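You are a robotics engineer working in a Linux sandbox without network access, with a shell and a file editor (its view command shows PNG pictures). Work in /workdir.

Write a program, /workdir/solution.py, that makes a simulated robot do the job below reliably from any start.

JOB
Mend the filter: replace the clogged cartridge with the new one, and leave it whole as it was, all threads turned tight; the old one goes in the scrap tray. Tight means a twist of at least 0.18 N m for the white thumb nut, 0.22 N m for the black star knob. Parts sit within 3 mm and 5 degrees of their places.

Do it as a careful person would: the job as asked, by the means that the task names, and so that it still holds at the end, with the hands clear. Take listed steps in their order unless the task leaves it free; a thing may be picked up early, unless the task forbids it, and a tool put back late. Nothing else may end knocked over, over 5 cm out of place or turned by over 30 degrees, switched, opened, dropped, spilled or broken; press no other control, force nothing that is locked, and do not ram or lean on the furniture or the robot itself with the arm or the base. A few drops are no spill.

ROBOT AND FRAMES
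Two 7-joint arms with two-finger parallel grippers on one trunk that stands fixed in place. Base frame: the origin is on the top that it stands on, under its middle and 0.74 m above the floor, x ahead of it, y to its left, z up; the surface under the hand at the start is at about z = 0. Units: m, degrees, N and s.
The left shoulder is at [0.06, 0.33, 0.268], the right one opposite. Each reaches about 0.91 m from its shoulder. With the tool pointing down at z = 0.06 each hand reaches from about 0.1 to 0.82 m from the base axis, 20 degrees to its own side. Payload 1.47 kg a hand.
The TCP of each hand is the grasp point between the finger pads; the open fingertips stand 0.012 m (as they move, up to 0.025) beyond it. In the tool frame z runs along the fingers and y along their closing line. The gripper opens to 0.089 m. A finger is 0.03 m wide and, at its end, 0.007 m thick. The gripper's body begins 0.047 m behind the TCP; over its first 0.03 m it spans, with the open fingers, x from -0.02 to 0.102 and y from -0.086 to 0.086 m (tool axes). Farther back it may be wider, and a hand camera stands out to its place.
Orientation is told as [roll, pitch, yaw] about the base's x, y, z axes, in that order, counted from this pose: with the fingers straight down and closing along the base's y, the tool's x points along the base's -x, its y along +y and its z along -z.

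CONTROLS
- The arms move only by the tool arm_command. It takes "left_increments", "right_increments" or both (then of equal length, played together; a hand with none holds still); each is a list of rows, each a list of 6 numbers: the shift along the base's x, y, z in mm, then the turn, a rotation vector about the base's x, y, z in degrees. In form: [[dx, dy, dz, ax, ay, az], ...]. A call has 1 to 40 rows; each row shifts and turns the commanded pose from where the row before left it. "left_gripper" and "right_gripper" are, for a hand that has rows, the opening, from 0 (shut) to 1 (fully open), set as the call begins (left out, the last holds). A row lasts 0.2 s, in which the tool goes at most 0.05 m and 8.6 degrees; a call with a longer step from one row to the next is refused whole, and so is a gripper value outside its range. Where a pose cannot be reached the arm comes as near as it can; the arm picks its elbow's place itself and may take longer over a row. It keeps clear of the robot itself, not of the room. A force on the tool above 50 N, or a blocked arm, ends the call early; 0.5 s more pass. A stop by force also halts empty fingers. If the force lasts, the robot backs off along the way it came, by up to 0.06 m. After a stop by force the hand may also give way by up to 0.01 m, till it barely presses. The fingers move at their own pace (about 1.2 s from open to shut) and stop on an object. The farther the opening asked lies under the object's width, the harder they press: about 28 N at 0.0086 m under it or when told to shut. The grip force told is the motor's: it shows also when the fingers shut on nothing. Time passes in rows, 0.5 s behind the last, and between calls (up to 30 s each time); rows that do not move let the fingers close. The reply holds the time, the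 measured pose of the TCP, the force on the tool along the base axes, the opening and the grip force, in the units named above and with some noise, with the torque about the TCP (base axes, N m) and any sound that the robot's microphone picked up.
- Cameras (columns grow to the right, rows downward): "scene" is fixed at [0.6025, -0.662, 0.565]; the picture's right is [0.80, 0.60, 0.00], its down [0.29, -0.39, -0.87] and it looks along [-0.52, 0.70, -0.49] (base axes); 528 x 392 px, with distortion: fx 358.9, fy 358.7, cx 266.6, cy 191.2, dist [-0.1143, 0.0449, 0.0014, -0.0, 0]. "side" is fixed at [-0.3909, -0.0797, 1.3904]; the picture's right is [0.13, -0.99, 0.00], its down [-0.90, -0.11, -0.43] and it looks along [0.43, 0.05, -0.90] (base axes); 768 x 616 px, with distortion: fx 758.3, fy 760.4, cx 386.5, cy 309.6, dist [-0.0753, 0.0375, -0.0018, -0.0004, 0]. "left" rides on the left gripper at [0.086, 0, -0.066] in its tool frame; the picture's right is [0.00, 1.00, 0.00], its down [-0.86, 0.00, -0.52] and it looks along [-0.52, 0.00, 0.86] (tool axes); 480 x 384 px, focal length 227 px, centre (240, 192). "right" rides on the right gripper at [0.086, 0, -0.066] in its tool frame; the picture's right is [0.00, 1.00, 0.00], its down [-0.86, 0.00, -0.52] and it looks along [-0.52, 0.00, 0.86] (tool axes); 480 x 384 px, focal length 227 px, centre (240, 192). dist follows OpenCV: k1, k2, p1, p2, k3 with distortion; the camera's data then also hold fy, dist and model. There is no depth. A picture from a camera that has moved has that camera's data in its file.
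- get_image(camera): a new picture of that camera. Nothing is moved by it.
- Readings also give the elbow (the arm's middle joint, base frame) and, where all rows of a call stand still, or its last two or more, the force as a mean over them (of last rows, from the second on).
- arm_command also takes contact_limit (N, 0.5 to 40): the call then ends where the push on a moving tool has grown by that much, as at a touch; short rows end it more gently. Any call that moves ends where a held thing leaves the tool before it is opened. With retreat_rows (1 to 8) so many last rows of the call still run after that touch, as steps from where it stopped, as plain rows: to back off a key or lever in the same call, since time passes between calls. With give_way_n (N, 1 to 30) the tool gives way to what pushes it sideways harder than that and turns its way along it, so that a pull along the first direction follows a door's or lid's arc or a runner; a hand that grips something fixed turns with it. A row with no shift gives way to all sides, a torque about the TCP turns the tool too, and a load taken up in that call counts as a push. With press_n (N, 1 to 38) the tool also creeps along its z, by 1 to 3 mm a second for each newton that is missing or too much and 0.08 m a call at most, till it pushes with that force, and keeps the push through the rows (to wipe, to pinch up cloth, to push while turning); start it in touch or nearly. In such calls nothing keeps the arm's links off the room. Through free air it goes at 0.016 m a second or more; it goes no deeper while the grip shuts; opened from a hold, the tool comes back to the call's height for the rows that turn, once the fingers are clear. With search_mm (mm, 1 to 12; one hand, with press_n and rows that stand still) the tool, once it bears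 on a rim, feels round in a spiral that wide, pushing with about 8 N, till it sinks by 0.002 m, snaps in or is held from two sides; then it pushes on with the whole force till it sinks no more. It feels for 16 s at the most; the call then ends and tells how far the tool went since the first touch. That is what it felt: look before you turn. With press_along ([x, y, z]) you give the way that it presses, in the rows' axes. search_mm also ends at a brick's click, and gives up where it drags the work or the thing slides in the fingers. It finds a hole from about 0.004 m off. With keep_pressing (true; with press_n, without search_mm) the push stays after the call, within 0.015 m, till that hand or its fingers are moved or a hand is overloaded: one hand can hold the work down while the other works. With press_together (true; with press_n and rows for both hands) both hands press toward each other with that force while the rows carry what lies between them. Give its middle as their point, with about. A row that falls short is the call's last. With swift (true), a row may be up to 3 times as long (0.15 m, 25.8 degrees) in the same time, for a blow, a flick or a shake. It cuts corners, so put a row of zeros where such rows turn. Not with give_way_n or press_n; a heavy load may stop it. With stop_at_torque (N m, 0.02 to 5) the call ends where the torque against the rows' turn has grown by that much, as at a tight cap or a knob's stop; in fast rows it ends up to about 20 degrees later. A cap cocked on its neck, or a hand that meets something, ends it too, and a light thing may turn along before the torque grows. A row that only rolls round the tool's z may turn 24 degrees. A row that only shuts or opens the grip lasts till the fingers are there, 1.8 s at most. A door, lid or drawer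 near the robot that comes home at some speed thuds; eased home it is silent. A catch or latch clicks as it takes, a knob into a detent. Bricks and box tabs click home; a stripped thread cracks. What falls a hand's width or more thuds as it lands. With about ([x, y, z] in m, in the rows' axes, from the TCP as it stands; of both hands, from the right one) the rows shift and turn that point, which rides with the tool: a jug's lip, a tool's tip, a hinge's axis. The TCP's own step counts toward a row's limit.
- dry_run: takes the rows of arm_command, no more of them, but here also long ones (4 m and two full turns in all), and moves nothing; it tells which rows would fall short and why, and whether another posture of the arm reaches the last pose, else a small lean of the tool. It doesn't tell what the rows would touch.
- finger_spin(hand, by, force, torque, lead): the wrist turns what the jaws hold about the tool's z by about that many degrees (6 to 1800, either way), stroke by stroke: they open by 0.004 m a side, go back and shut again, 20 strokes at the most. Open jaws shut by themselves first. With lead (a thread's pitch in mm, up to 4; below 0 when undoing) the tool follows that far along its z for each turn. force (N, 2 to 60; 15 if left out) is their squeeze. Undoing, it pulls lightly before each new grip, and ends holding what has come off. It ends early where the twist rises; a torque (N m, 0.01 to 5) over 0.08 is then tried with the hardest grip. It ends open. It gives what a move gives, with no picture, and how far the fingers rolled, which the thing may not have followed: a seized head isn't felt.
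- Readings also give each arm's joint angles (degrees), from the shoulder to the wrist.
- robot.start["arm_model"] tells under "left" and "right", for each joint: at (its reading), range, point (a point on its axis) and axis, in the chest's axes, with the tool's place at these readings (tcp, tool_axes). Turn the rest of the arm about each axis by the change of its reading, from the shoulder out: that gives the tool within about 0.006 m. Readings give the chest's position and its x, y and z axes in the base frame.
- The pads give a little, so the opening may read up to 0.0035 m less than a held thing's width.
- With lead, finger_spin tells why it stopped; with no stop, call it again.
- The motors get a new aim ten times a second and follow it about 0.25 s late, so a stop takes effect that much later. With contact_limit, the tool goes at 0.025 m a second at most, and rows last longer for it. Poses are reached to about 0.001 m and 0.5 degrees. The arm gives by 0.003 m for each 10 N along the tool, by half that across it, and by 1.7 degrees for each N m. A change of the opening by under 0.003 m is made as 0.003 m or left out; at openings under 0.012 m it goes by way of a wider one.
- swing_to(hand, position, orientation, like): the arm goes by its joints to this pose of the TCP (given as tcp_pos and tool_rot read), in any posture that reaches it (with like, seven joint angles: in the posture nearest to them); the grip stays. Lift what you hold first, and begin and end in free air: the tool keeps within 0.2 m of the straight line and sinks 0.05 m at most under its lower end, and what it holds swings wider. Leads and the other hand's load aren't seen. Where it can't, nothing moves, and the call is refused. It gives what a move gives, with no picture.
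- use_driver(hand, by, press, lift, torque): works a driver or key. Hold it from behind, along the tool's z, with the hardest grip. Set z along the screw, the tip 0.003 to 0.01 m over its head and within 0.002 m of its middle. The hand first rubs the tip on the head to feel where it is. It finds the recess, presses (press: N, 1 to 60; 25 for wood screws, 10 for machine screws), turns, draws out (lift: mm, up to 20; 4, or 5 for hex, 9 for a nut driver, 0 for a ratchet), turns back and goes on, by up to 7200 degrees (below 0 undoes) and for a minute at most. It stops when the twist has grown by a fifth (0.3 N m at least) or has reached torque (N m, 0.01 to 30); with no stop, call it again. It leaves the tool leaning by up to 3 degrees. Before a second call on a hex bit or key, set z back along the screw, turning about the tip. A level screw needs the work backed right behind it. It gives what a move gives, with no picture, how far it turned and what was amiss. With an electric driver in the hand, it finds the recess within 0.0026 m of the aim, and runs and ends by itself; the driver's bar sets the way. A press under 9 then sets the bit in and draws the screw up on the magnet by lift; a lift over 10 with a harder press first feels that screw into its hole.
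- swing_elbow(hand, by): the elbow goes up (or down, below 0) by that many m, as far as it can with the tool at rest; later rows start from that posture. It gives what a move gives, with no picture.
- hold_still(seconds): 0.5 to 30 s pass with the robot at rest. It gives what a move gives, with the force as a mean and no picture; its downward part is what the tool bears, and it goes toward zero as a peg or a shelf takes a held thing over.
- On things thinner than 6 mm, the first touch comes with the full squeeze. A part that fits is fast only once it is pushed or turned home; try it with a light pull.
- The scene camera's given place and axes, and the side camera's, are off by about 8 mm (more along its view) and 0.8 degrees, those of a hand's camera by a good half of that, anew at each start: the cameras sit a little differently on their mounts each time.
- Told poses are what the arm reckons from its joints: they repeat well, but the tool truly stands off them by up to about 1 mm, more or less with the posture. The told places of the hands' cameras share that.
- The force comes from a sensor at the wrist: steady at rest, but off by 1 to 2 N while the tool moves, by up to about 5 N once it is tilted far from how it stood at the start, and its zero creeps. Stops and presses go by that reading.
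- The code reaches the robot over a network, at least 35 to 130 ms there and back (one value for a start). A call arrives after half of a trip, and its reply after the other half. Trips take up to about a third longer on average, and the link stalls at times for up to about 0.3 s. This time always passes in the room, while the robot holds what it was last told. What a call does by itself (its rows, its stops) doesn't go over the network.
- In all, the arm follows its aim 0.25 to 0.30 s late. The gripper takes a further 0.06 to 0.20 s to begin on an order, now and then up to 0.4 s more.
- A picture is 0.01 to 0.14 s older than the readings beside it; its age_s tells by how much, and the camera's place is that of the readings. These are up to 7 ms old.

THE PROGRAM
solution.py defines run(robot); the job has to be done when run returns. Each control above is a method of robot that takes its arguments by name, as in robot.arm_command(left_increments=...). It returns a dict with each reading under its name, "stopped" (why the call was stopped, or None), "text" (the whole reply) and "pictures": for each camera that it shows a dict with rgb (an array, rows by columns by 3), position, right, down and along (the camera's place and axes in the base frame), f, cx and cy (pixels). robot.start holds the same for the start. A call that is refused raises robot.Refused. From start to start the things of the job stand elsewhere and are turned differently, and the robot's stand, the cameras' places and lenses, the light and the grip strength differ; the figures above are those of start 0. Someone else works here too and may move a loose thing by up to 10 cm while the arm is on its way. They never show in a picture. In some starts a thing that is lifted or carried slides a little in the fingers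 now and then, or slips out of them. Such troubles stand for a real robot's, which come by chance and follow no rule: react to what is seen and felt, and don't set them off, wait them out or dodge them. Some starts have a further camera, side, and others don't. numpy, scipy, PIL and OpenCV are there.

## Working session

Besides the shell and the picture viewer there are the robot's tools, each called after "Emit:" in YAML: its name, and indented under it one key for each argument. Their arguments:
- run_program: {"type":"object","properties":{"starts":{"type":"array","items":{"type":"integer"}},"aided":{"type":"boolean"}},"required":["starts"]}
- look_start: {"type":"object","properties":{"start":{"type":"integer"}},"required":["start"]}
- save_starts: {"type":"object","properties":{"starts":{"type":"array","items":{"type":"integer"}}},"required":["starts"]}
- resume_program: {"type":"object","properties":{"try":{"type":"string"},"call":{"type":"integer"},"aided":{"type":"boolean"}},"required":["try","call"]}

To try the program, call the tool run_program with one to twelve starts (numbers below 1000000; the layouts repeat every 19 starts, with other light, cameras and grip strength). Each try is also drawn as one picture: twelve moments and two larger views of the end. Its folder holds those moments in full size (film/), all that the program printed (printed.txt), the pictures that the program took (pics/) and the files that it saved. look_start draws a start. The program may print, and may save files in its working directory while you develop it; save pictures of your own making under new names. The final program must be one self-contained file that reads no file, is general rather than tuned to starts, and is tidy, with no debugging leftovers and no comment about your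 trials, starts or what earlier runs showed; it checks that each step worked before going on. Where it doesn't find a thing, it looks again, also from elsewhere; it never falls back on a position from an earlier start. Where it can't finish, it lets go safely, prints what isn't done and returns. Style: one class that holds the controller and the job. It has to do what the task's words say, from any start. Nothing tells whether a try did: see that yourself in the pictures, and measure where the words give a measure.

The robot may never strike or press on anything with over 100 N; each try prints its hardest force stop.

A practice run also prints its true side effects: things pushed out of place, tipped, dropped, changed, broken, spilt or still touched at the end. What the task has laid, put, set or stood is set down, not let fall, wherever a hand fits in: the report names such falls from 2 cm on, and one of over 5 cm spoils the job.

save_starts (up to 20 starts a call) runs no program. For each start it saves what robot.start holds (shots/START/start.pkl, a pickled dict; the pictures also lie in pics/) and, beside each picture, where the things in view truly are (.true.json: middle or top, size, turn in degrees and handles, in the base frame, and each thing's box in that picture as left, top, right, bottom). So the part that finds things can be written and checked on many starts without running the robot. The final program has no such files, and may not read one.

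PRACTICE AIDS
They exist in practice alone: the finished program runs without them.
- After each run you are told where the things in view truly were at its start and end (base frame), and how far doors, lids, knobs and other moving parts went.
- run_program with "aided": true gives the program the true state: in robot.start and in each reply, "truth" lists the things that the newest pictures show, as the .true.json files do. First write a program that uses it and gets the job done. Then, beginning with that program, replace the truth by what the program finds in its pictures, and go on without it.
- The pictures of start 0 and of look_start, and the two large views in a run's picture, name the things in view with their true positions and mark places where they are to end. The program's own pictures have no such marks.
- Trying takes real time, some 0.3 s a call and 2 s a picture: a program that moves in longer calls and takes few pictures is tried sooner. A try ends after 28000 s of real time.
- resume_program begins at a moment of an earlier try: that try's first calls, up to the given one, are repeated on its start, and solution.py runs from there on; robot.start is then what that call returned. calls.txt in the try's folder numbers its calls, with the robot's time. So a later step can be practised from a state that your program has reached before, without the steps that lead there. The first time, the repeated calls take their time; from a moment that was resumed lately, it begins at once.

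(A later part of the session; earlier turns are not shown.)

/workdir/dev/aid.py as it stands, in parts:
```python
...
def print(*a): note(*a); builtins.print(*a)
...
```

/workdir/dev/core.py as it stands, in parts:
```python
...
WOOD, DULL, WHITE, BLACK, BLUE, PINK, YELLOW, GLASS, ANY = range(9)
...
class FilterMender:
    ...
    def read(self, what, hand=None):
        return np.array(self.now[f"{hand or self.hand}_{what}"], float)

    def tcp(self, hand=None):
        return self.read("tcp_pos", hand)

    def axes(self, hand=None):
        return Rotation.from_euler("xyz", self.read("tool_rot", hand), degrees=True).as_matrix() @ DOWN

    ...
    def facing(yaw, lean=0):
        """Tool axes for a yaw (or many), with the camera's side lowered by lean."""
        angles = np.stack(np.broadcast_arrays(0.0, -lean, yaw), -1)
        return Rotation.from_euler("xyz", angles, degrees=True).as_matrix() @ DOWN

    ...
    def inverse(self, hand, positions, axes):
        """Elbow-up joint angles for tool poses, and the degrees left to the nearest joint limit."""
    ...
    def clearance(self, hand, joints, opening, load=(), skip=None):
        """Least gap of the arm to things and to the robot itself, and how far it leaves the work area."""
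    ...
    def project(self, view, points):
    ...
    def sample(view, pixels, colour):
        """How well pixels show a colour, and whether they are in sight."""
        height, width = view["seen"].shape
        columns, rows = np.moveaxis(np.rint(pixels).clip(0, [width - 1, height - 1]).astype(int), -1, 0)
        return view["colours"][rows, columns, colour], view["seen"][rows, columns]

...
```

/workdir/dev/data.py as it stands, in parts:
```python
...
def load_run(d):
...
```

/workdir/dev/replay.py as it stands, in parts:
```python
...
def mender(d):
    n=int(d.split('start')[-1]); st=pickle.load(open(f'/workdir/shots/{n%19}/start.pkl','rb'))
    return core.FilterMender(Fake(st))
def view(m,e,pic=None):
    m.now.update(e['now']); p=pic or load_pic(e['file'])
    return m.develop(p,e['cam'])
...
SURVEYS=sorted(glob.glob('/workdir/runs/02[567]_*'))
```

```bash
cd /workdir && sed -n 800,1200p dev/core.py
```

```text
                _, quality, foot, spine = self.examine(name, spot)
                if quality > GOOD_FIT and self.from_rod(foot + spine * part.height / 2) > 0.05 + part.radius / 2:
                    self.places[name], self.spines[name] = foot, spine
                    return
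        raise LookupError(f"the {name} is nowhere to be seen")

    # ---------------------------------------------------------------- handling

    def on_rod(self, height):
        return self.places["filter"] + height * UP

    def from_rod(self, point):
        return np.linalg.norm((point - self.places["filter"])[:2])

    def is_on_rod(self, name):
        return self.from_rod(self.places[name]) < 0.008

    def on_filter(self):
        """The parts on the rod, from the lowest to the highest."""
        names = [name for name in PARTS if name in self.places and self.is_on_rod(name)]
        return sorted(names, key=lambda name: PARTS[name].seat + PARTS[name].height)

    def is_upright(self, name):
        return self.spines[name][2] > 0.999

    def is_held_as_usual(self):
        return self.spine @ self.facing(0.0, PARTS[self.held].lean)[2] > 0.9999

    def rise(self, foot):
        """The lift that takes a part clear of the table, or of the rod if it is on it."""
        return ROD_TIP + 0.028 - foot[2] if self.from_rod(foot) < 0.008 else 0.06

    def better_hand(self, name, goal, loyalty=3):
        part = PARTS[name]

        def cost(hand):
            total = self.best_grasp(hand, name, self.places[name], self.spines[name]).cost + loyalty * (hand != self.hand)
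            if goal == "tray" and self.is_upright(name):
                total += min(50, self.best_yaw(hand, name, self.places["tray"] + TRAY_FLOOR * UP)[0])
            if goal == "filter" and self.is_upright(name):
                total += min(50, self.best_yaw(hand, name, self.on_rod(part.seat), rise=0.19 - part.seat)[0])
            return total
        return min(HANDS, key=cost)

    def reach_down(self, name, position, axes):
        self.move(position, axes, contact_limit=6)
        if np.linalg.norm(self.tcp() - position) > 0.004:
            self.failures.append((self.hand, position, axes))
            self.forget(name)
            raise RuntimeError(f"something keeps the fingers from the {name}")
        self.settle(position, axes)

    def grip(self, name, width):
        self.set_opening(0)
        if abs(self.read("opening") - width) > (0.005 if self.is_upright(name) else 0.014):
            self.forget(name)
            raise RuntimeError(f"the {name} is not between the fingers")

    def hold(self, name, position, axes):
        """Note that the part is in the fingers, which were at the given pose when they shut."""
        self.offset, self.spine = (self.places[name] - position) @ axes, self.spines[name] @ axes
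        self.held = name
        self.put_down.discard(name)
        self.forget(name)

    def take_off(self, name):
        """Unscrew a part if it is threaded, and lift it off the rod."""
        part, rise = PARTS[name], self.rise(self.places[name])
        cost, position, axes, *_ = self.best_grasp(self.hand, name, self.places[name], UP)
        if not np.isfinite(cost):
            raise RuntimeError(f"the {name} cannot be reached on the filter")
        self.set_opening(part.width + PLAY)
        self.travel([*position[:2], 0.23], axes)
        seated = abs(self.places[name][2] - part.seat) < 1e-6
        if seated:
            self.sight(self.look(), name, 0.002)
        position = self.places[name] - axes @ self.usual_offset(part)
        self.reach_down(name, position, axes)
        self.grip(name, part.width)
        if part.catch:
            if seated:
                across = axes[:2, 1] / 0.0004
                self.calibrate(np.r_[np.zeros(6), across, across @ self.tcp()[:2]])
            for _ in range(6):
                if "come off" in (self.call("finger_spin", hand=self.hand, by=-1800, lead=-1.0, force=25)["stopped"] or ""):
                    break
            else:
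                raise RuntimeError(f"the {name} does not come off its thread")
            self.grip(name, part.width)
        self.hold(name, self.places[name] - axes @ self.usual_offset(part), axes)
        stopped = (self.move(self.tcp() + 0.012 * UP, contact_limit=12)
                   or self.move([*self.tcp()[:2], position[2] + rise], contact_limit=12))
        if stopped:
            raise RuntimeError(f"the {name} does not lift off: {stopped}")
        if part.catch:
            self.straighten()

    def straighten(self):
        """Turn the wrist back after strokes on a thread, and bring the elbow up again."""
        joints = self.read("joint angles")
        roll = -joints[6] * self.forward(self.hand, joints)[3][0, 6]
        self.rows([[0, 0, 0, *(roll / 24).tolist()]] * 24)
        self.call("swing_elbow", hand=self.hand, by=0.2)

    def pick_up(self, name):
        """Come down on a loose part in steps, looking each time whether it is still there."""
        cost, position, axes, handle, width = self.best_grasp(self.hand, name, self.places[name], self.spines[name])
        if not np.isfinite(cost):
            raise RuntimeError(f"the {name} cannot be reached")
        self.set_opening(max(width, PARTS[name].span) + PLAY)
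        self.travel(position + 0.08 * UP, axes)
        views = []
        for reach, height in ((0.018, 0.04), (0.006, 0.0)):
            before = self.places[name] + self.spines[name] * handle
            views.append(self.look())
            self.locate(name, views, reach)
            position = position + (self.places[name] + self.spines[name] * handle - before) * [1, 1, 0]
            self.reach_down(name, position + height * UP, axes)
        self.grip(name, width)
        self.hold(name, position, axes)
        if self.move(self.tcp() + 0.05 * UP):
            raise RuntimeError(f"the {name} does not lift")

    def release(self, foot, rise):
        """Let go of the held part, whose foot should be at a place, and look whether it stands there."""
        name, upright, self.held = self.held, self.is_held_as_usual(), None
        self.set_opening(max(self.read("opening"), PARTS[name].span) + PLAY)
        self.places[name], self.spines[name] = foot, UP
        self.put_down.add(name)
        self.move(self.tcp() + rise * UP)
        if not upright:
            self.forget(name)
        elif not (PARTS[name].catch and self.is_on_rod(name)):
            view = self.look()
            self.locate(name, [view], 0.009)
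            if np.linalg.norm(self.places[name] - foot) < 0.003 and not self.is_on_rod(name):
                self.places[name] = foot
                self.sight(view, name, 0.002)

    def set_down(self, foot, axes):
        position = foot - axes @ self.offset
        self.travel(position + 0.045 * UP, axes)
        self.move(position - 0.008 * UP, axes, contact_limit=4)
        if self.tcp()[2] > position[2] + 0.012 + 0.004 * self.setbacks:
            self.failures.append((self.hand, position, axes))
            raise RuntimeError(f"something is under the {self.held}")
        self.release(foot, 0.08)

    def scrap(self):
        """Stand the held part in the tray, after a look whether the tray is still there."""
        for _ in range(4):
            foot = self.places["tray"] + TRAY_FLOOR * UP
            cost, axes = self.best_yaw(self.hand, self.held, foot, rise=0.11)
            if not np.isfinite(cost):
                raise RuntimeError("the tray cannot be reached")
            self.travel(foot - axes @ self.offset + 0.11 * UP, axes)
            spot, sure = self.spots([self.look()] + self.look_from_afar(), "tray", foot, 0.16)[0]
            if sure > 0.5:
                if np.linalg.norm((spot - foot)[:2]) < 0.025:
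                    return self.set_down(foot, axes)
                self.places["tray"] = spot * [1, 1, 0]
        raise RuntimeError("the tray is not to be seen")

    def mount(self):
        """Lower the held part over the rod onto its seat, and turn it tight if it is threaded."""
        name = self.held
        part = PARTS[name]
        rise = ROD_TIP + 0.028 - part.seat
        cost, axes = self.best_yaw(self.hand, name, self.on_rod(part.seat), rise=rise)
        if not np.isfinite(cost):
            raise RuntimeError("the filter cannot be reached")
        self.travel(self.on_rod(part.seat + rise) - axes @ self.offset, axes)
        self.check_hold()
        self.settle(self.on_rod(ROD_TIP + 0.012) - axes @ self.offset, axes)
        position = self.on_rod(part.seat + part.catch) - axes @ self.offset
        for step in range(6):
            if step % 2:
                self.rows([STILL] * 3, press_n=8, search_mm=4)
                position[:2] = self.tcp()[:2]
            else:
                self.move(position - 0.003 * UP, contact_limit=4)
            if self.tcp()[2] < position[2] + 0.0018:
                break
        else:
            raise RuntimeError(f"the {name} does not go on")
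        if part.catch:
            self.tighten()
        self.release(self.on_rod(part.seat), 0.235 - self.tcp()[2])
        if part.catch:
            self.straighten()

    def check_hold(self):
        pass

    def tighten(self):
        name, self.held, top = self.held, None, self.tcp()[2]
        self.last_seen[name] = self.places["filter"]
        for share in (1, 1, 1, 1, 1, 0.75, 0.75):
            stopped = self.call("finger_spin", hand=self.hand, by=1800, lead=1.0, force=20,
                                torque=share * PARTS[name].torque)["stopped"]
            if stopped:
                break
        if "rose to the torque" not in (stopped or "") or top - self.tcp()[2] < 0.002:
            raise RuntimeError(f"the {name} does not turn tight: {stopped}")
        self.held = name

    def back_off(self):
        """After a setback: open an empty hand, and lift it or its load straight up and clear."""
        near_rod = self.from_rod(self.tcp()) < 0.05
        if not self.held and self.read("opening") < 0.05:
            self.set_opening(0.065)
        lowest = self.tcp() + self.axes() @ (self.offset if self.held else 0.025 * UP)
        rise = (ROD_TIP + 0.03 if near_rod else 0.07) - lowest[2]
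        if rise > 0.005 and self.move(self.tcp() + rise * UP, contact_limit=15) and self.held and near_rod:
            self.held = None
            self.set_opening(0.075)
            self.move([*self.tcp()[:2], 0.235], contact_limit=15)

    # ---------------------------------------------------------------- the job

    def has_arrived(self, name, goal):
        part, foot = PARTS[name], self.places[name]
        if goal == "table":
            return self.is_upright(name) and self.from_rod(foot) > 0.1 and self.gap_to_things(foot, foot) > part.radius + 0.02
        if goal == "tray":
            there = np.linalg.norm((foot - self.places["tray"])[:2]) < 0.04
        else:
            there = self.is_on_rod(name) and abs(foot[2] - part.seat) < 0.003
        return there and name in self.put_down

    def bring(self, name, goal):
        """Get a part onto the table, into the tray or onto the filter, from wherever it turns out to be."""
        self.setbacks, self.failures, trouble = 0, [], None
        for _ in range(ATTEMPTS):
            try:
                if trouble:
                    self.back_off()
                    trouble = None
                if self.held:
                    self.set_down(*self.free_spot())
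                if name not in self.places:
                    self.search(name)
                if self.has_arrived(name, goal):
                    return
                self.use(self.better_hand(name, goal))
                if not self.evidence[self.hand] and not self.get_bearings():
                    raise RuntimeError("the filter is not to be seen")
                upright = self.is_upright(name)
                if self.is_on_rod(name):
                    self.take_off(name)
                else:
                    self.pick_up(name)
                if upright and goal == "tray":
                    self.scrap()
                elif upright and goal == "filter":
                    self.mount()
                else:
                    self.set_down(*self.free_spot())
            except RuntimeError as error:
                self.setbacks, trouble = self.setbacks + 1, error
        raise LookupError(f"the {name} could not be brought to the {goal}: {trouble or 'it does not stay there'}")

    def work(self):
        steps = [("knob", "table"), ("bell", "table"), ("nut", "table"), ("old cartridge", "tray"),
                 ("new cartridge", "filter"), ("nut", "filter"), ("bell", "filter"), ("knob", "filter")]
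        try:
            self.survey()
            while steps:
                self.bring(*steps[0])
                steps.pop(0)
        except (RuntimeError, LookupError) as error:
            print(f"Stopped: {error}. Not done: " + ", ".join(f"{name} to the {goal}" for name, goal in steps))
        self.leave()

    def leave(self):
        """Put down what is still held and take the hand away."""
        try:
            if "filter" in self.places:
                self.back_off()
            if self.held:
                self.set_down(*self.free_spot())
            self.rest()
        except RuntimeError as error:
            print(f"The arm is not back at rest: {error}")


def run(robot):
    FilterMender(robot).work()
```

```bash
cd /workdir && for f in dev/aid.py dev/drop.py mk.sh nt.sh dev/replay.py dev/data.py dev/t_tab.py dev/t_stuck.py dev/mont.py; do echo "=== $f"; cat $f; done; ls runs | tail -40; ls shots
```

```text
=== dev/aid.py
import json,traceback,builtins
LOG=open('notes.txt','w',buffering=1)
def note(*a): builtins.print(*a,file=LOG)
def print(*a): note(*a); builtins.print(*a)
np.set_printoptions(precision=4,suppress=True,linewidth=200)
NAMES={'knob':'black star knob','bell':'clear filter bell','nut':'white thumb nut','old cartridge':'clogged cartridge','new cartridge':'cartridge','tray':'scrap tray','leaflet':'leaflet'}
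def mm(x): return (np.asarray(x)*1000).round(1)
class Dev(FilterMender):
    truth={}; shots=0; handled=set()
    def grip(self,name,width): self.handled.add(NAMES[name]); super().grip(name,width)
    def release(self,*a): self.handled.add(NAMES[self.held]); super().release(*a)
    def note(self,*a): note('   ',self.now['time'],*a)
    def call(self,control,**k):
        held=self.held
        try: r=super().call(control,**k)
        except RuntimeError as e:
            self.note('CALL FAILED',control,e,self.tcp(),self.now.get('heard')); raise
        if control=='get_image':
            for t in r.get('truth') or []:
                o=self.truth.get(t['name'])
                if o and 'centre' in t and t['name'] not in self.handled and np.linalg.norm(np.subtract(t['centre'],o['centre']))>.004: self.note('MOVED',t['name'],o['centre'],t['centre'],t['tilt'],'tcp',self.tcp())
                if t['name']!=NAMES.get(self.held): self.handled.discard(t['name'])
                self.truth[t['name']]=t
            p=r['pictures'][k['camera']]; self.shots+=1
            with open('log.jsonl','a') as f: f.write(json.dumps(dict(cam=k['camera'],position=list(map(float,p['position'])),held=self.held,truth=r.get('truth'),mount={h:e.tolist() for h,e in self.mount_error.items()},now={a:b for a,b in self.now.items() if a.startswith(('left','right','time'))}))+'\n')
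        else:
            if r['stopped'] and not any(s in r['stopped'] for s in('as much as','come off','rose to')): self.note(control,'STOPPED',r['stopped'],self.tcp())
            if r.get('heard'): self.note('HEARD',r['heard'])
            if control=='swing_to':
                d=np.abs(self.read('joint angles')-k['like']).max(); e=np.linalg.norm(self.tcp()-k['position'])
                if d>25 or e>0.002: self.note('swing off',np.array(k['like']).round(),self.read('joint angles'),e)
            if control=='swing_elbow': self.note('elbow',self.read('joint angles'))
            if control=='finger_spin' and r['stopped']: self.note('spin',r['stopped'][:22],self.tcp()[2])
        return r
    def off(self,name):
        t=self.truth.get(NAMES[name])
        if not t or name not in self.places: return t and (t['centre'],t['tilt'])
        return 'err',mm(self.places[name]+self.spines[name]*PARTS[name].height/2-t['centre']),'tilt',round(np.degrees(np.arccos(self.spines[name][2].clip(-1,1)))),t['tilt']
    def fit(self,*a,**k):
        r=super().fit(*a,**k); self.qs=getattr(self,'qs',[])[-3:]+[round(float(r[1]),2)]; return r
    def locate(self,name,views,reach):
        self.qs=[]
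        try: super().locate(name,views,reach)
        finally: self.note('locate',name,self.qs,*(self.off(name) or ()))
    def sight(self,view,name,spread):
        r=super().sight(view,name,spread)
        if spread<.005: self.note('sight',name,r,self.qs[-1],mm(self.places['filter']),mm(self.mount_error[self.hand]))
        return r
    def search(self,name):
        super().search(name); self.note('FOUND',name,self.places[name],self.spines[name],*(self.off(name) or ()))
    def examine(self,name,spot):
        r=super().examine(name,spot); self.note('examine',name,spot,np.round(r[:2],2),r[2],r[3].round(2),'tilt',round(np.degrees(np.arccos(r[3][2].clip(-1,1)))),[self.truth.get(NAMES[name],{}).get(k) for k in('centre','tilt')]); return r
    def examine_rod(self,name):
        r=super().examine_rod(name); self.note('examine rod',name,np.round(r[:2],2),r[2],*(self.off(name) or ())); return r
    def find_leaflet(self):
        r=super().find_leaflet(); t=self.truth.get('leaflet'); self.note('leaflet',r,t and (t['centre'],t['yaw'])); return r
    def spots(self,views,name,around,reach):
        r=super().spots(views,name,around,reach)
        if reach>.15: self.note('spots',name,[(mm(p).round().tolist(),round(float(s),2)) for p,s in r[:2]],self.truth.get(NAMES.get(name,'clear filter bell'),{}).get('centre'))
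        return r
    def in_hand(self,tag):
        if not self.truth: return
        v=self.look(); t=self.truth.get(NAMES[self.held]); p=PARTS[self.held]
        if t:
            o=np.array(t['centre'])-self.tcp()-self.axes()@(self.offset+self.spine*p.height/2); d=o@self.facing(self.read('tool_rot')[2])
            self.note('SLID' if np.abs(d).max()>.003 or (t['tilt']>2 and self.is_held_as_usual()) else 'in hand',tag,self.held,mm(d),t['tilt'])
    def check_hold(self):
        self.in_hand('mount'); super().check_hold()
    def travel(self,position,axes):
        if self.held: self.in_hand('before')
        super().travel(position,axes)
        if self.held: self.in_hand('after'); self.note('joints',self.read('joint angles'))
    def rows(self,rows,**k):
        r=super().rows(rows,**k)
        if 'search_mm' in k: self.note('SEARCHED',self.held,r,self.tcp())
        return r
def wrap(n):
    base=getattr(Dev,n)
    def f(self,*a):
        note(self.now['time'],n,self.hand,self.held,a[:1] if n!='bring' else a)
        try: return base(self,*a)
        except (RuntimeError,LookupError) as e:
            note('TROUBLE',n,e); raise
    setattr(Dev,n,f)
for n in ('take_off','pick_up','set_down','mount','scrap','search','get_bearings','back_off','survey'): wrap(n)
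def run(robot):
    d=Dev(robot)
    try: d.work(); note('END',d.now['time'],d.shots,[(t['name'],t.get('centre'),t.get('tilt')) for t in d.truth.values() if 'tilt' in t])
    except Exception: print('CRASH',traceback.format_exc()[-900:])
=== dev/drop.py
def dropping(self,position,axes):
    if not hasattr(self,'drng'):
        self.drng=np.random.default_rng(int(abs(self.robot.start['left_tcp_pos'][0])*1e5)+SEED); self.done=set()
    name=self.held
    key=(name,'off' if name and self.goal!='filter' else 'on')
    if name in DROP and key not in self.done and key[1] in PHASES and self.is_held_as_usual():
        self.done.add(key); r=self.drng
        route=self.plan(np.asarray(position),axes)
        route=np.concatenate([np.linspace(a,b,int(np.abs(b-a).max()/6)+2)[1:] for a,b in zip(route,route[1:])])
        P,A=self.forward(self.hand,route)[:2]
        ok=[i for i in range(len(P)) if self.from_rod(P[i])>NEAR] or [len(P)-1]
        k=r.choice(ok); self.follow(P[:k+1],A[:k+1])
        tilt=r.uniform(*TILT)
        if tilt>1:
            best=None
            for b in r.uniform(0,360,12):
                rv=np.array([np.cos(np.radians(b)),np.sin(np.radians(b)),0])*tilt
                a=Rotation.from_rotvec(rv,degrees=True).as_matrix()@self.axes()
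                c=self.rate(self.hand,self.tcp()[None],a[None],0.06)[0]
                if best is None or c<best[0]: best=c,a
            if np.isfinite(best[0]): self.move(self.tcp(),best[1])
        self.held=None; self.last_seen[name]=self.tcp()*[1,1,0]
        self.set_opening(0.08); self.rows([STILL]*5); self.note('FORCED DROP',name,self.tcp(),round(tilt))
        raise RuntimeError('forced drop')
    _travel(self,position,axes)
_travel=Dev.travel; Dev.travel=dropping
_bring=Dev.bring
def bringing(self,name,goal):
    self.goal=goal; note(self.now['time'],'BRING',name,goal); _bring(self,name,goal)
Dev.bring=bringing; Dev.goal=None
=== mk.sh
#!/bin/bash
# mk.sh            -> logging build;  mk.sh "DROP=[..];PHASES=[..];TILT=(a,b);NEAR=..;SEED=.." -> forced drops
cd /workdir
if [ -z "$1" ]; then cat dev/core.py dev/aid.py > solution.py; else (cat dev/core.py dev/aid.py; echo "$1"; cat dev/drop.py) > solution.py; fi
python3 -c "import ast;ast.parse(open('solution.py').read())"
=== nt.sh
#!/bin/bash
for d in "$@"; do echo "== $d"; grep -v "sight\|spots\|in hand\|joints\|leaflet (\|elbow\|spin \|back_off\|^END\|^[0-9.]* \(survey\|get_bear\|take_off\|set_down\|pick_up\|mount\|scrap\|search\)\|locate.* err .* tilt 0 0$" $d/notes.txt | cut -c1-${W:-190}; done
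=== dev/replay.py
import sys,pickle,importlib,time; sys.path.insert(0,'/workdir/dev')
from data import *
import core
from core import *
class Fake:
    Refused=KeyError
    def __init__(s,start): s.start=start
def mender(d):
    n=int(d.split('start')[-1]); st=pickle.load(open(f'/workdir/shots/{n%19}/start.pkl','rb'))
    return core.FilterMender(Fake(st))
def view(m,e,pic=None):
    m.now.update(e['now']); p=pic or load_pic(e['file'])
    return m.develop(p,e['cam'])
def truth(L):
    T={}
    for e in L:
        for k,t in e['T'].items(): T.setdefault(k,t)
    return T
def draw(m,v,name,foot,spine=UP,im=None,col=(0,255,0)):
    im=v['rgb'][...,::-1].copy() if im is None else im
    a=np.cross(spine,[1,0,0.01]); a/=np.linalg.norm(a); b=np.cross(spine,a); t=np.linspace(0,2*np.pi,40)[:,None]
    for lo,hi,r,c in SHAPES[name]:
        for z in (lo,hi):
            for p in m.project(v,foot+spine*z+r*(np.cos(t)*a+np.sin(t)*b)): cv2.circle(im,(int(round(p[0])),int(round(p[1]))),0,col,-1)
    return im
SURVEYS=sorted(glob.glob('/workdir/runs/02[567]_*'))
=== dev/data.py
import json,glob,os,cv2,numpy as np
np.set_printoptions(precision=4,suppress=True,linewidth=200)
NAMES={'knob':'black star knob','bell':'clear filter bell','nut':'white thumb nut','old cartridge':'clogged cartridge','new cartridge':'cartridge','tray':'scrap tray','leaflet':'leaflet'}
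def load_pic(f):
    j=json.load(open(f[:-4]+'.json')); j['rgb']=cv2.imread(f)[...,::-1].copy(); j['file']=f
    return j
def load_run(d):
    L=[json.loads(l) for l in open(d+'/log.jsonl')]
    files=sorted(f for f in glob.glob(d+'/pics/*.png') if not os.path.basename(f).startswith('000'))
    out=[];i=0
    for e in L:
        while not files[i].endswith('_%s.png'%e['cam']): i+=1
        e['file']=files[i]; i+=1
        e['T']={t['name']:t for t in e['truth'] or []}
        out.append(e)
    return out
def proj(pic,P):
    d=np.asarray(P,float)-pic['position']; z=d@pic['along']; x=d@pic['right']/z; y=d@pic['down']/z
    if 'dist' in pic:
        k1,k2=pic['dist'][:2]; r2=x*x+y*y; s=1+k1*r2+k2*r2*r2; x,y=x*s,y*s
    return np.stack([pic['f']*x+pic['cx'],pic.get('fy',pic['f'])*y+pic['cy']],-1),z
def shots(s):
    import pickle
    st=pickle.load(open(f'shots/{s}/start.pkl','rb')); T={}
    for f in glob.glob(f'shots/{s}/pics/*.true.json'):
        for t in json.load(open(f))['things']: T[t['name']]=t
    return st,T
=== dev/t_tab.py
from replay import *
import re
from multiprocessing import Pool
TABLE=(1.25,0.85)
def scores(m,poses,margin):
    steps,ones=np.linspace(-.9,.9,12),np.ones(12)
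    edge=np.c_[np.r_[steps,ones,-ones],np.r_[ones,steps,steps],np.zeros(36)]
    out=np.where(np.abs(edge)==1,edge,0)
    turns=Rotation.from_euler('z',poses[:,2:],degrees=True).as_matrix().transpose(0,2,1)
    inside,outside=((poses*[1,1,0])[:,None]+(edge*[*TABLE,0]/2+out*s)@turns for s in(-margin,margin))
    hit=0
    for v in m.overview:
        (w,s),(w2,s2)=(m.sample(v,m.project(v,p),WOOD) for p in(inside,outside))
        hit=hit+w*(1-w2)*s*s2
    return np.sqrt(hit.reshape(-1,3,12).mean(2)).sum(1)
def find(m,yaws):
    poses=np.array([(x,y,a) for x in np.arange(-.1,.55,.05) for y in np.arange(-.35,.36,.05) for a in yaws])
    for margin in(.05,.03,.018,.012):
        sc=scores(m,poses,max(margin,.018)); best=poses[np.argsort(-sc)[:30]]
        poses=(best[:,None]+np.mgrid[-1:2,-1:2,-1:2].reshape(3,-1).T*[.45,.45,50]*margin).reshape(-1,3)
    return best[0],sc.max()
def one(d):
    L=load_run(d); m=mender(d); m.overview=[view(m,e) for e in L if e['now']['time']<36]
    t=time.time(); p,s=find(m,np.arange(-180,180,5)); t=time.time()-t
    p2,s2=find(m,p[2]+np.arange(90,271,5))
    return d[-7:],p,round(s,2),p2,round(s2,2),round(t,1)
if __name__=='__main__':
    for r in Pool(2).imap(one,SURVEYS[:19]): print(*r)
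    for d,n in(('032_start13',(-.707,.707)),('032_start9',(-.707,.707)),('032_start2',(1,0)),('032_start5',(1,0))):
        m=mender('/'+d); ls=open(f'/workdir/runs/{d}/notes.txt').read().split('\n')
        for a,b in zip(ls,ls[1:]):
            if 'swing_to STOPPED' in a and 'swing off' in b:
                h='left' if 'left hand' in a else 'right'; j=np.array(re.findall(r'\[(.*?)\]',b)[1].split(),float)
                c,r=m.balls(h,j,.088); o=c[0,:,:2]@n+r; k=o.argmax(); print(d,h,'blocked' in a,len(r)-k,c[0,k],round(o[k],3))
=== dev/t_stuck.py
from replay import *
d='/workdir/runs/032_start1'; L=load_run(d); m=mender(d); e=L[-1]; m.now.update(e['now']); m.hand=e['cam']
print({k:v for k,v in e['now'].items() if 'joint a' in k or 'tcp' in k or 'rot' in k})
m.places={'filter':np.array([.22,-.03,0]),'tray':np.array([.24,.305,0]),'bell':np.array([-0.2147,0.2413,0.0329])}; m.spines['bell']=np.array([.95,-.31,0])
print(m.hand,m.clearance(m.hand,m.read('joint angles'),.088))
for h in(.2,.26,.32,.4,.5): print(h,m.inverse(m.hand,[*m.tcp()[:2],h],m.axes()))
=== dev/mont.py
import sys,cv2,numpy as np,glob,os
def mont(files,out,cols=3,scale=1.3):
    ims=[]
    for f in files:
        im=cv2.imread(f) if isinstance(f,str) else f
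        im=cv2.resize(im,(int(480*scale),int(384*scale)),interpolation=cv2.INTER_CUBIC)
        if isinstance(f,str): cv2.putText(im,'/'.join(f.split('/')[-3::2]),(5,18),0,0.55,(0,255,255),1)
        ims.append(im)
    while len(ims)%cols: ims.append(np.zeros_like(ims[0]))
    cv2.imwrite(out,np.vstack([np.hstack(ims[i:i+cols]) for i in range(0,len(ims),cols)]))
if __name__=='__main__':
    mont(sys.argv[4:],sys.argv[1],int(sys.argv[2]),float(sys.argv[3]))
026_start4
026_start5
026_start6
026_start7
026_start8
026_start9
027_start11
027_start12
027_start13
027_start14
027_start15
027_start16
027_start17
027_start18
027_start23
028_start0
028_start1
028_start12
028_start3
028_start4
028_start9
029_start1
029_start19
029_start21
029_start26
029_start27
029_start3
029_start4
029_start9
030_start1
030_start2
030_start4
030_start9
031_start1
032_start1
032_start13
032_start2
032_start5
032_start8
032_start9
0
1
10
11
12
13
14
15
16
17
18
2
3
4
5
6
7
8
9
```

View /workdir/start0/pics/000_scene.png

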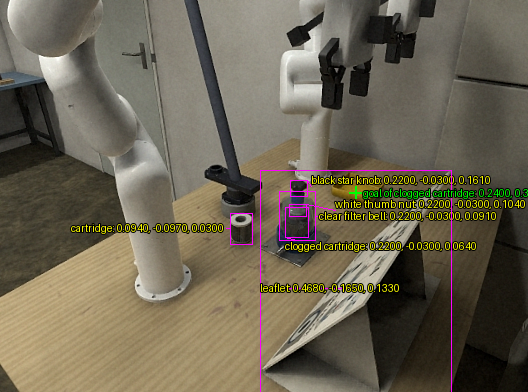

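View /workdir/start0/pics/000_side.png

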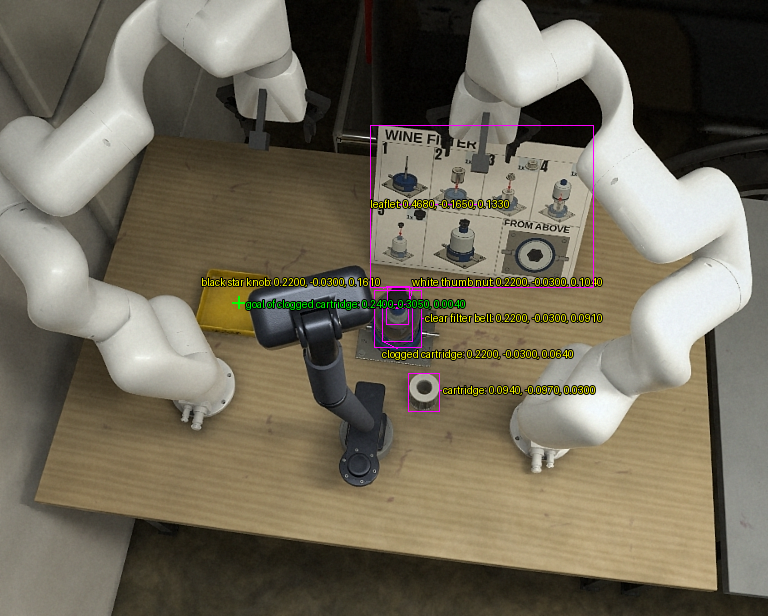

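```bash
cd /workdir/dev && cat > t_stuck.py <<'EOF'
from replay import *
d='/workdir/runs/032_start1'; L=load_run(d); m=mender(d); e=L[-1]; m.now.update(e['now']); m.hand=e['cam']
print({k:v for k,v in e['now'].items() if 'joint a' in k or 'tcp' in k or 'rot' in k})
m.places={'filter':np.array([.22,-.03,0]),'tray':np.array([.24,.305,0]),'bell':np.array([-0.2147,0.2413,0.0329])}; m.spines['bell']=np.array([.95,-.31,0])
b=m.read('joint angles')
g,_=m.inverse('left',[.29,.31,.62],m.facing(90.))
for h in (.3,.4,.5):
    j,r=m.inverse(m.hand,[*m.tcp()[:2],h],m.axes()); print(h,j,r)
    path=np.concatenate([np.linspace(b,j[0],5),np.linspace(j[0],g[0],12)])
    print(np.array(m.clearance(m.hand,path,.088)[:2]).round(3))
EOF
python3 t_stuck.py; tail -30 ../runs/032_start1/notes.txt | cut -c1-200; tail -12 ../runs/032_start1/calls.txt | cut -c1-250
```

```text
{'left_tcp_pos': [-0.2053, 0.1608, 0.2782], 'left_tool_rot': [-0.1, 0.1, 29.9], 'left_joint angles': [143.5, -32.3, 3.3, 138.1, 1.7, 74.1, -4.3], 'right_tcp_pos': [0.2898, -0.3092, 0.6197], 'right_tool_rot': [0.0, 0.0, -89.8], 'right_joint angles': [7.0, -14.9, -1.1, 58.4, -0.4, 136.5, -84.5]}
0.3 [[147.5465 -32.4135   0.     134.6346  -0.0971  77.6741  -2.5264]] [2.4535]
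[[ 0.044  0.043  0.043  0.042  0.041  0.041 -0.035 -0.084 -0.075 -0.011  0.056  0.126  0.16   0.16   0.16   0.161  0.161]
 [ 0.196  0.198  0.199  0.201  0.202  0.202  0.208  0.2    0.161  0.132  0.124  0.156  0.183  0.186  0.179  0.172  0.167]]
0.4 [[147.5546 -29.5513   0.     116.104   -0.0947  93.3425  -2.5466]] [2.4454]
[[ 0.044  0.042  0.038  0.034  0.03   0.03  -0.042 -0.064 -0.079 -0.008  0.064  0.132  0.16   0.16   0.16   0.161  0.161]
 [ 0.196  0.208  0.214  0.22   0.227  0.227  0.231  0.21   0.174  0.144  0.142  0.171  0.187  0.181  0.175  0.171  0.167]]
0.5 [[147.5627 -21.5724   0.      92.1567  -0.0999 109.3112  -2.5685]] [2.4373]
[[ 0.044  0.041  0.035  0.027  0.02   0.02  -0.045 -0.064 -0.075 -0.002  0.069  0.134  0.16   0.16   0.161  0.161  0.161]
 [ 0.196  0.22   0.239  0.249  0.241  0.241  0.232  0.212  0.183  0.16   0.16   0.18   0.185  0.179  0.174  0.17   0.167]]
421.3 get_bearings left None ()
TROUBLE get_bearings there is no free way for the arm
421.3 back_off left None ()
421.3 get_bearings left None ()
TROUBLE get_bearings there is no free way for the arm
421.3 back_off left None ()
421.3 get_bearings left None ()
TROUBLE get_bearings there is no free way for the arm
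421.3 back_off left None ()
421.3 get_bearings left None ()
TROUBLE get_bearings there is no free way for the arm
421.3 back_off left None ()
421.3 get_bearings left None ()
TROUBLE get_bearings there is no free way for the arm
421.3 back_off left None ()
421.3 get_bearings left None ()
TROUBLE get_bearings there is no free way for the arm
421.3 back_off left None ()
421.3 get_bearings left None ()
TROUBLE get_bearings there is no free way for the arm
421.3 back_off left None ()
421.3 get_bearings left None ()
TROUBLE get_bearings there is no free way for the arm
421.3 back_off left None ()
421.3 get_bearings left None ()
TROUBLE get_bearings there is no free way for the arm
Stopped: the bell could not be brought to the table: there is no free way for the arm. Not done: bell to the table, nut to the table, old cartridge to the tray, new cartridge to the filter, nut to the
421.3 back_off left None ()
The arm is not back at rest: there is no free way for the arm
END 421.3 34 [('cartridge', [0.256, -0.177, 0.03], 0), ('clear filter bell', [-0.161, 0.223, 0.043], 89), ('white thumb nut', [0.22, -0.03, 0.104], 0), ('black star knob', [0.371, 0.072, 0.014], 0), (
134 409.4 s swing_to
135 409.5 s get_image
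136 411.8 s swing_to
137 411.9 s get_image
138 413.9 s swing_to
139 415.5 s swing_to
140 415.6 s get_image
141 417.9 s swing_to
142 419.9 s swing_to
143 419.9 s get_image
144 421.3 s swing_to
145 421.3 s get_image
```

```bash
cd /workdir/dev && cat > t_tab.py <<'EOF'
from replay import *
import re
from multiprocessing import Pool
TABLE=(1.25,0.85)
def scores(m,poses,margin):
    steps,ones=np.linspace(-.9,.9,12),np.ones(12)
    edge=np.c_[np.r_[steps,steps,ones,-ones],np.r_[ones,-ones,steps,steps],np.zeros(48)]
    out=np.where(np.abs(edge)==1,edge,0)
    turns=Rotation.from_euler('z',poses[:,2:],degrees=True).as_matrix().transpose(0,2,1)
    inside,outside=((poses*[1,1,0])[:,None]+(edge*[*TABLE,0]/2+out*s)@turns for s in(-margin,margin))
    hit=0
    for v in m.overview:
        (w,s),(w2,s2)=(m.sample(v,m.project(v,p),WOOD) for p in(inside,outside))
        hit=hit+w*(1-w2)*s*s2
    return np.sqrt(hit.reshape(-1,4,12).mean(2)).sum(1)
def find(m,yaws):
    poses=np.array([(x,y,a) for x in np.arange(-.1,.55,.05) for y in np.arange(-.35,.36,.05) for a in yaws])
    for margin in(.05,.03,.018,.012):
        sc=scores(m,poses,max(margin,.018)); best=poses[np.argsort(-sc)[:30]]
        poses=(best[:,None]+np.mgrid[-1:2,-1:2,-1:2].reshape(3,-1).T*[.45,.45,50]*margin).reshape(-1,3)
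    return best[0],sc.max()
def one(d):
    L=load_run(d); m=mender(d); m.overview=[view(m,e) for e in L if e['now']['time']<36]
    n=len(m.overview)
    t=time.time(); p,s=find(m,np.arange(0,180,5)); t=time.time()-t
    p2,s2=find(m,p[2]+np.arange(20,161,5))
    full=m.overview
    m.overview=[v for v in full if v['camera']!='side']; p3,s3=find(m,np.arange(0,180,5))
    m.overview=[v for v in full[:4] if v['camera']!='side'][:3]; p4,s4=find(m,np.arange(0,180,5))
    return d[-7:],n,p.round(3),round(s,2),round(s2,2),round(t,1),'| noside',p3.round(3),round(s3,2),'| first',p4.round(3),round(s4,2)
if __name__=='__main__':
    for r in Pool(2).imap(one,SURVEYS[:19]): print(*r)
EOF
python3 t_tab.py
```

```text
_start1 8 [ 0.222 -0.023 89.9  ] 5.03 4.0 2.0 | noside [ 0.223 -0.019 90.   ] 4.46 | first [ 0.228 -0.049 91.9  ] 2.57
_start0 8 [ 0.231 -0.028 90.   ] 5.91 4.4 2.5 | noside [ 0.228 -0.028 90.   ] 5.01 | first [ 0.236 -0.023 90.   ] 3.58
start10 8 [  0.25   -0.072 135.9  ] 4.61 3.37 2.8 | noside [  0.258  -0.073 135.9  ] 3.9 | first [  0.272  -0.081 134.1  ] 2.58
_start2 8 [ 0.236 -0.036 91.   ] 4.85 3.34 2.2 | noside [ 0.219 -0.041 90.1  ] 4.61 | first [ 0.219 -0.041 90.   ] 3.31
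_start3 8 [ 0.228 -0.044 89.1  ] 4.57 4.21 2.1 | noside [ 0.231 -0.042 89.4  ] 4.23 | first [0.028 0.142 0.   ] 2.62
_start4 8 [  0.169  -0.056 135.9  ] 4.35 3.32 1.9 | noside [  0.169  -0.05  135.   ] 3.72 | first [  0.169  -0.05  135.   ] 2.74
_start5 8 [ 0.223 -0.028 91.   ] 4.85 3.56 1.7 | noside [ 0.236 -0.028 90.   ] 4.53 | first [ 0.236 -0.036 91.5  ] 2.95
_start6 8 [ 0.214 -0.028 91.   ] 5.15 4.11 2.2 | noside [ 0.214 -0.028 91.   ] 4.88 | first [ 0.205 -0.023 90.   ] 3.11
_start7 8 [ 0.236 -0.041 90.   ] 5.22 4.23 1.8 | noside [ 0.236 -0.041 90.1  ] 4.84 | first [ 0.245 -0.041 90.9  ] 3.33
_start8 8 [ 0.228  0.027 91.6  ] 4.66 3.67 4.6 | noside [ 0.231  0.022 90.   ] 4.48 | first [ 0.228  0.036 90.6  ] 3.03
_start9 8 [  0.25   -0.069 135.1  ] 4.73 2.87 2.7 | noside [  0.25   -0.069 134.9  ] 4.35 | first [  0.25   -0.069 134.9  ] 3.16
start11 7 [ 0.228 -0.019 91.   ] 4.12 3.57 2.0 | noside [ 0.228 -0.019 91.   ] 3.84 | first [ 0.214 -0.014 91.   ] 2.53
start12 8 [ 0.223 -0.036 89.9  ] 5.56 4.42 2.0 | noside [ 0.228 -0.037 89.   ] 5.03 | first [ 0.228 -0.037 89.   ] 3.48
start13 8 [  0.258  -0.072 136.   ] 5.0 3.34 1.5 | noside [  0.264  -0.073 135.1  ] 4.42 | first [  0.267  -0.078 135.   ] 3.38
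start14 8 [ 0.228 -0.028 90.9  ] 4.95 3.72 2.0 | noside [ 0.228 -0.028 91.5  ] 4.51 | first [ 0.223 -0.019 89.1  ] 2.78
start15 8 [ 0.228 -0.036 89.9  ] 5.9 4.39 1.6 | noside [ 0.228 -0.037 90.   ] 5.15 | first [ 0.223 -0.028 89.1  ] 3.62
start16 8 [  0.267  -0.078 134.9  ] 4.74 3.15 2.0 | noside [  0.258  -0.064 135.   ] 4.14 | first [  0.272  -0.069 136.5  ] 2.76
start17 8 [ 0.223  0.001 90.1  ] 5.15 3.58 1.7 | noside [ 0.214  0.014 87.6  ] 4.75 | first [ 0.223 -0.    89.9  ] 3.59
start18 8 [ 0.223 -0.045 90.   ] 5.26 4.2 1.5 | noside [ 0.219 -0.042 89.1  ] 4.96 | first [ 0.223 -0.05  90.   ] 3.06
```

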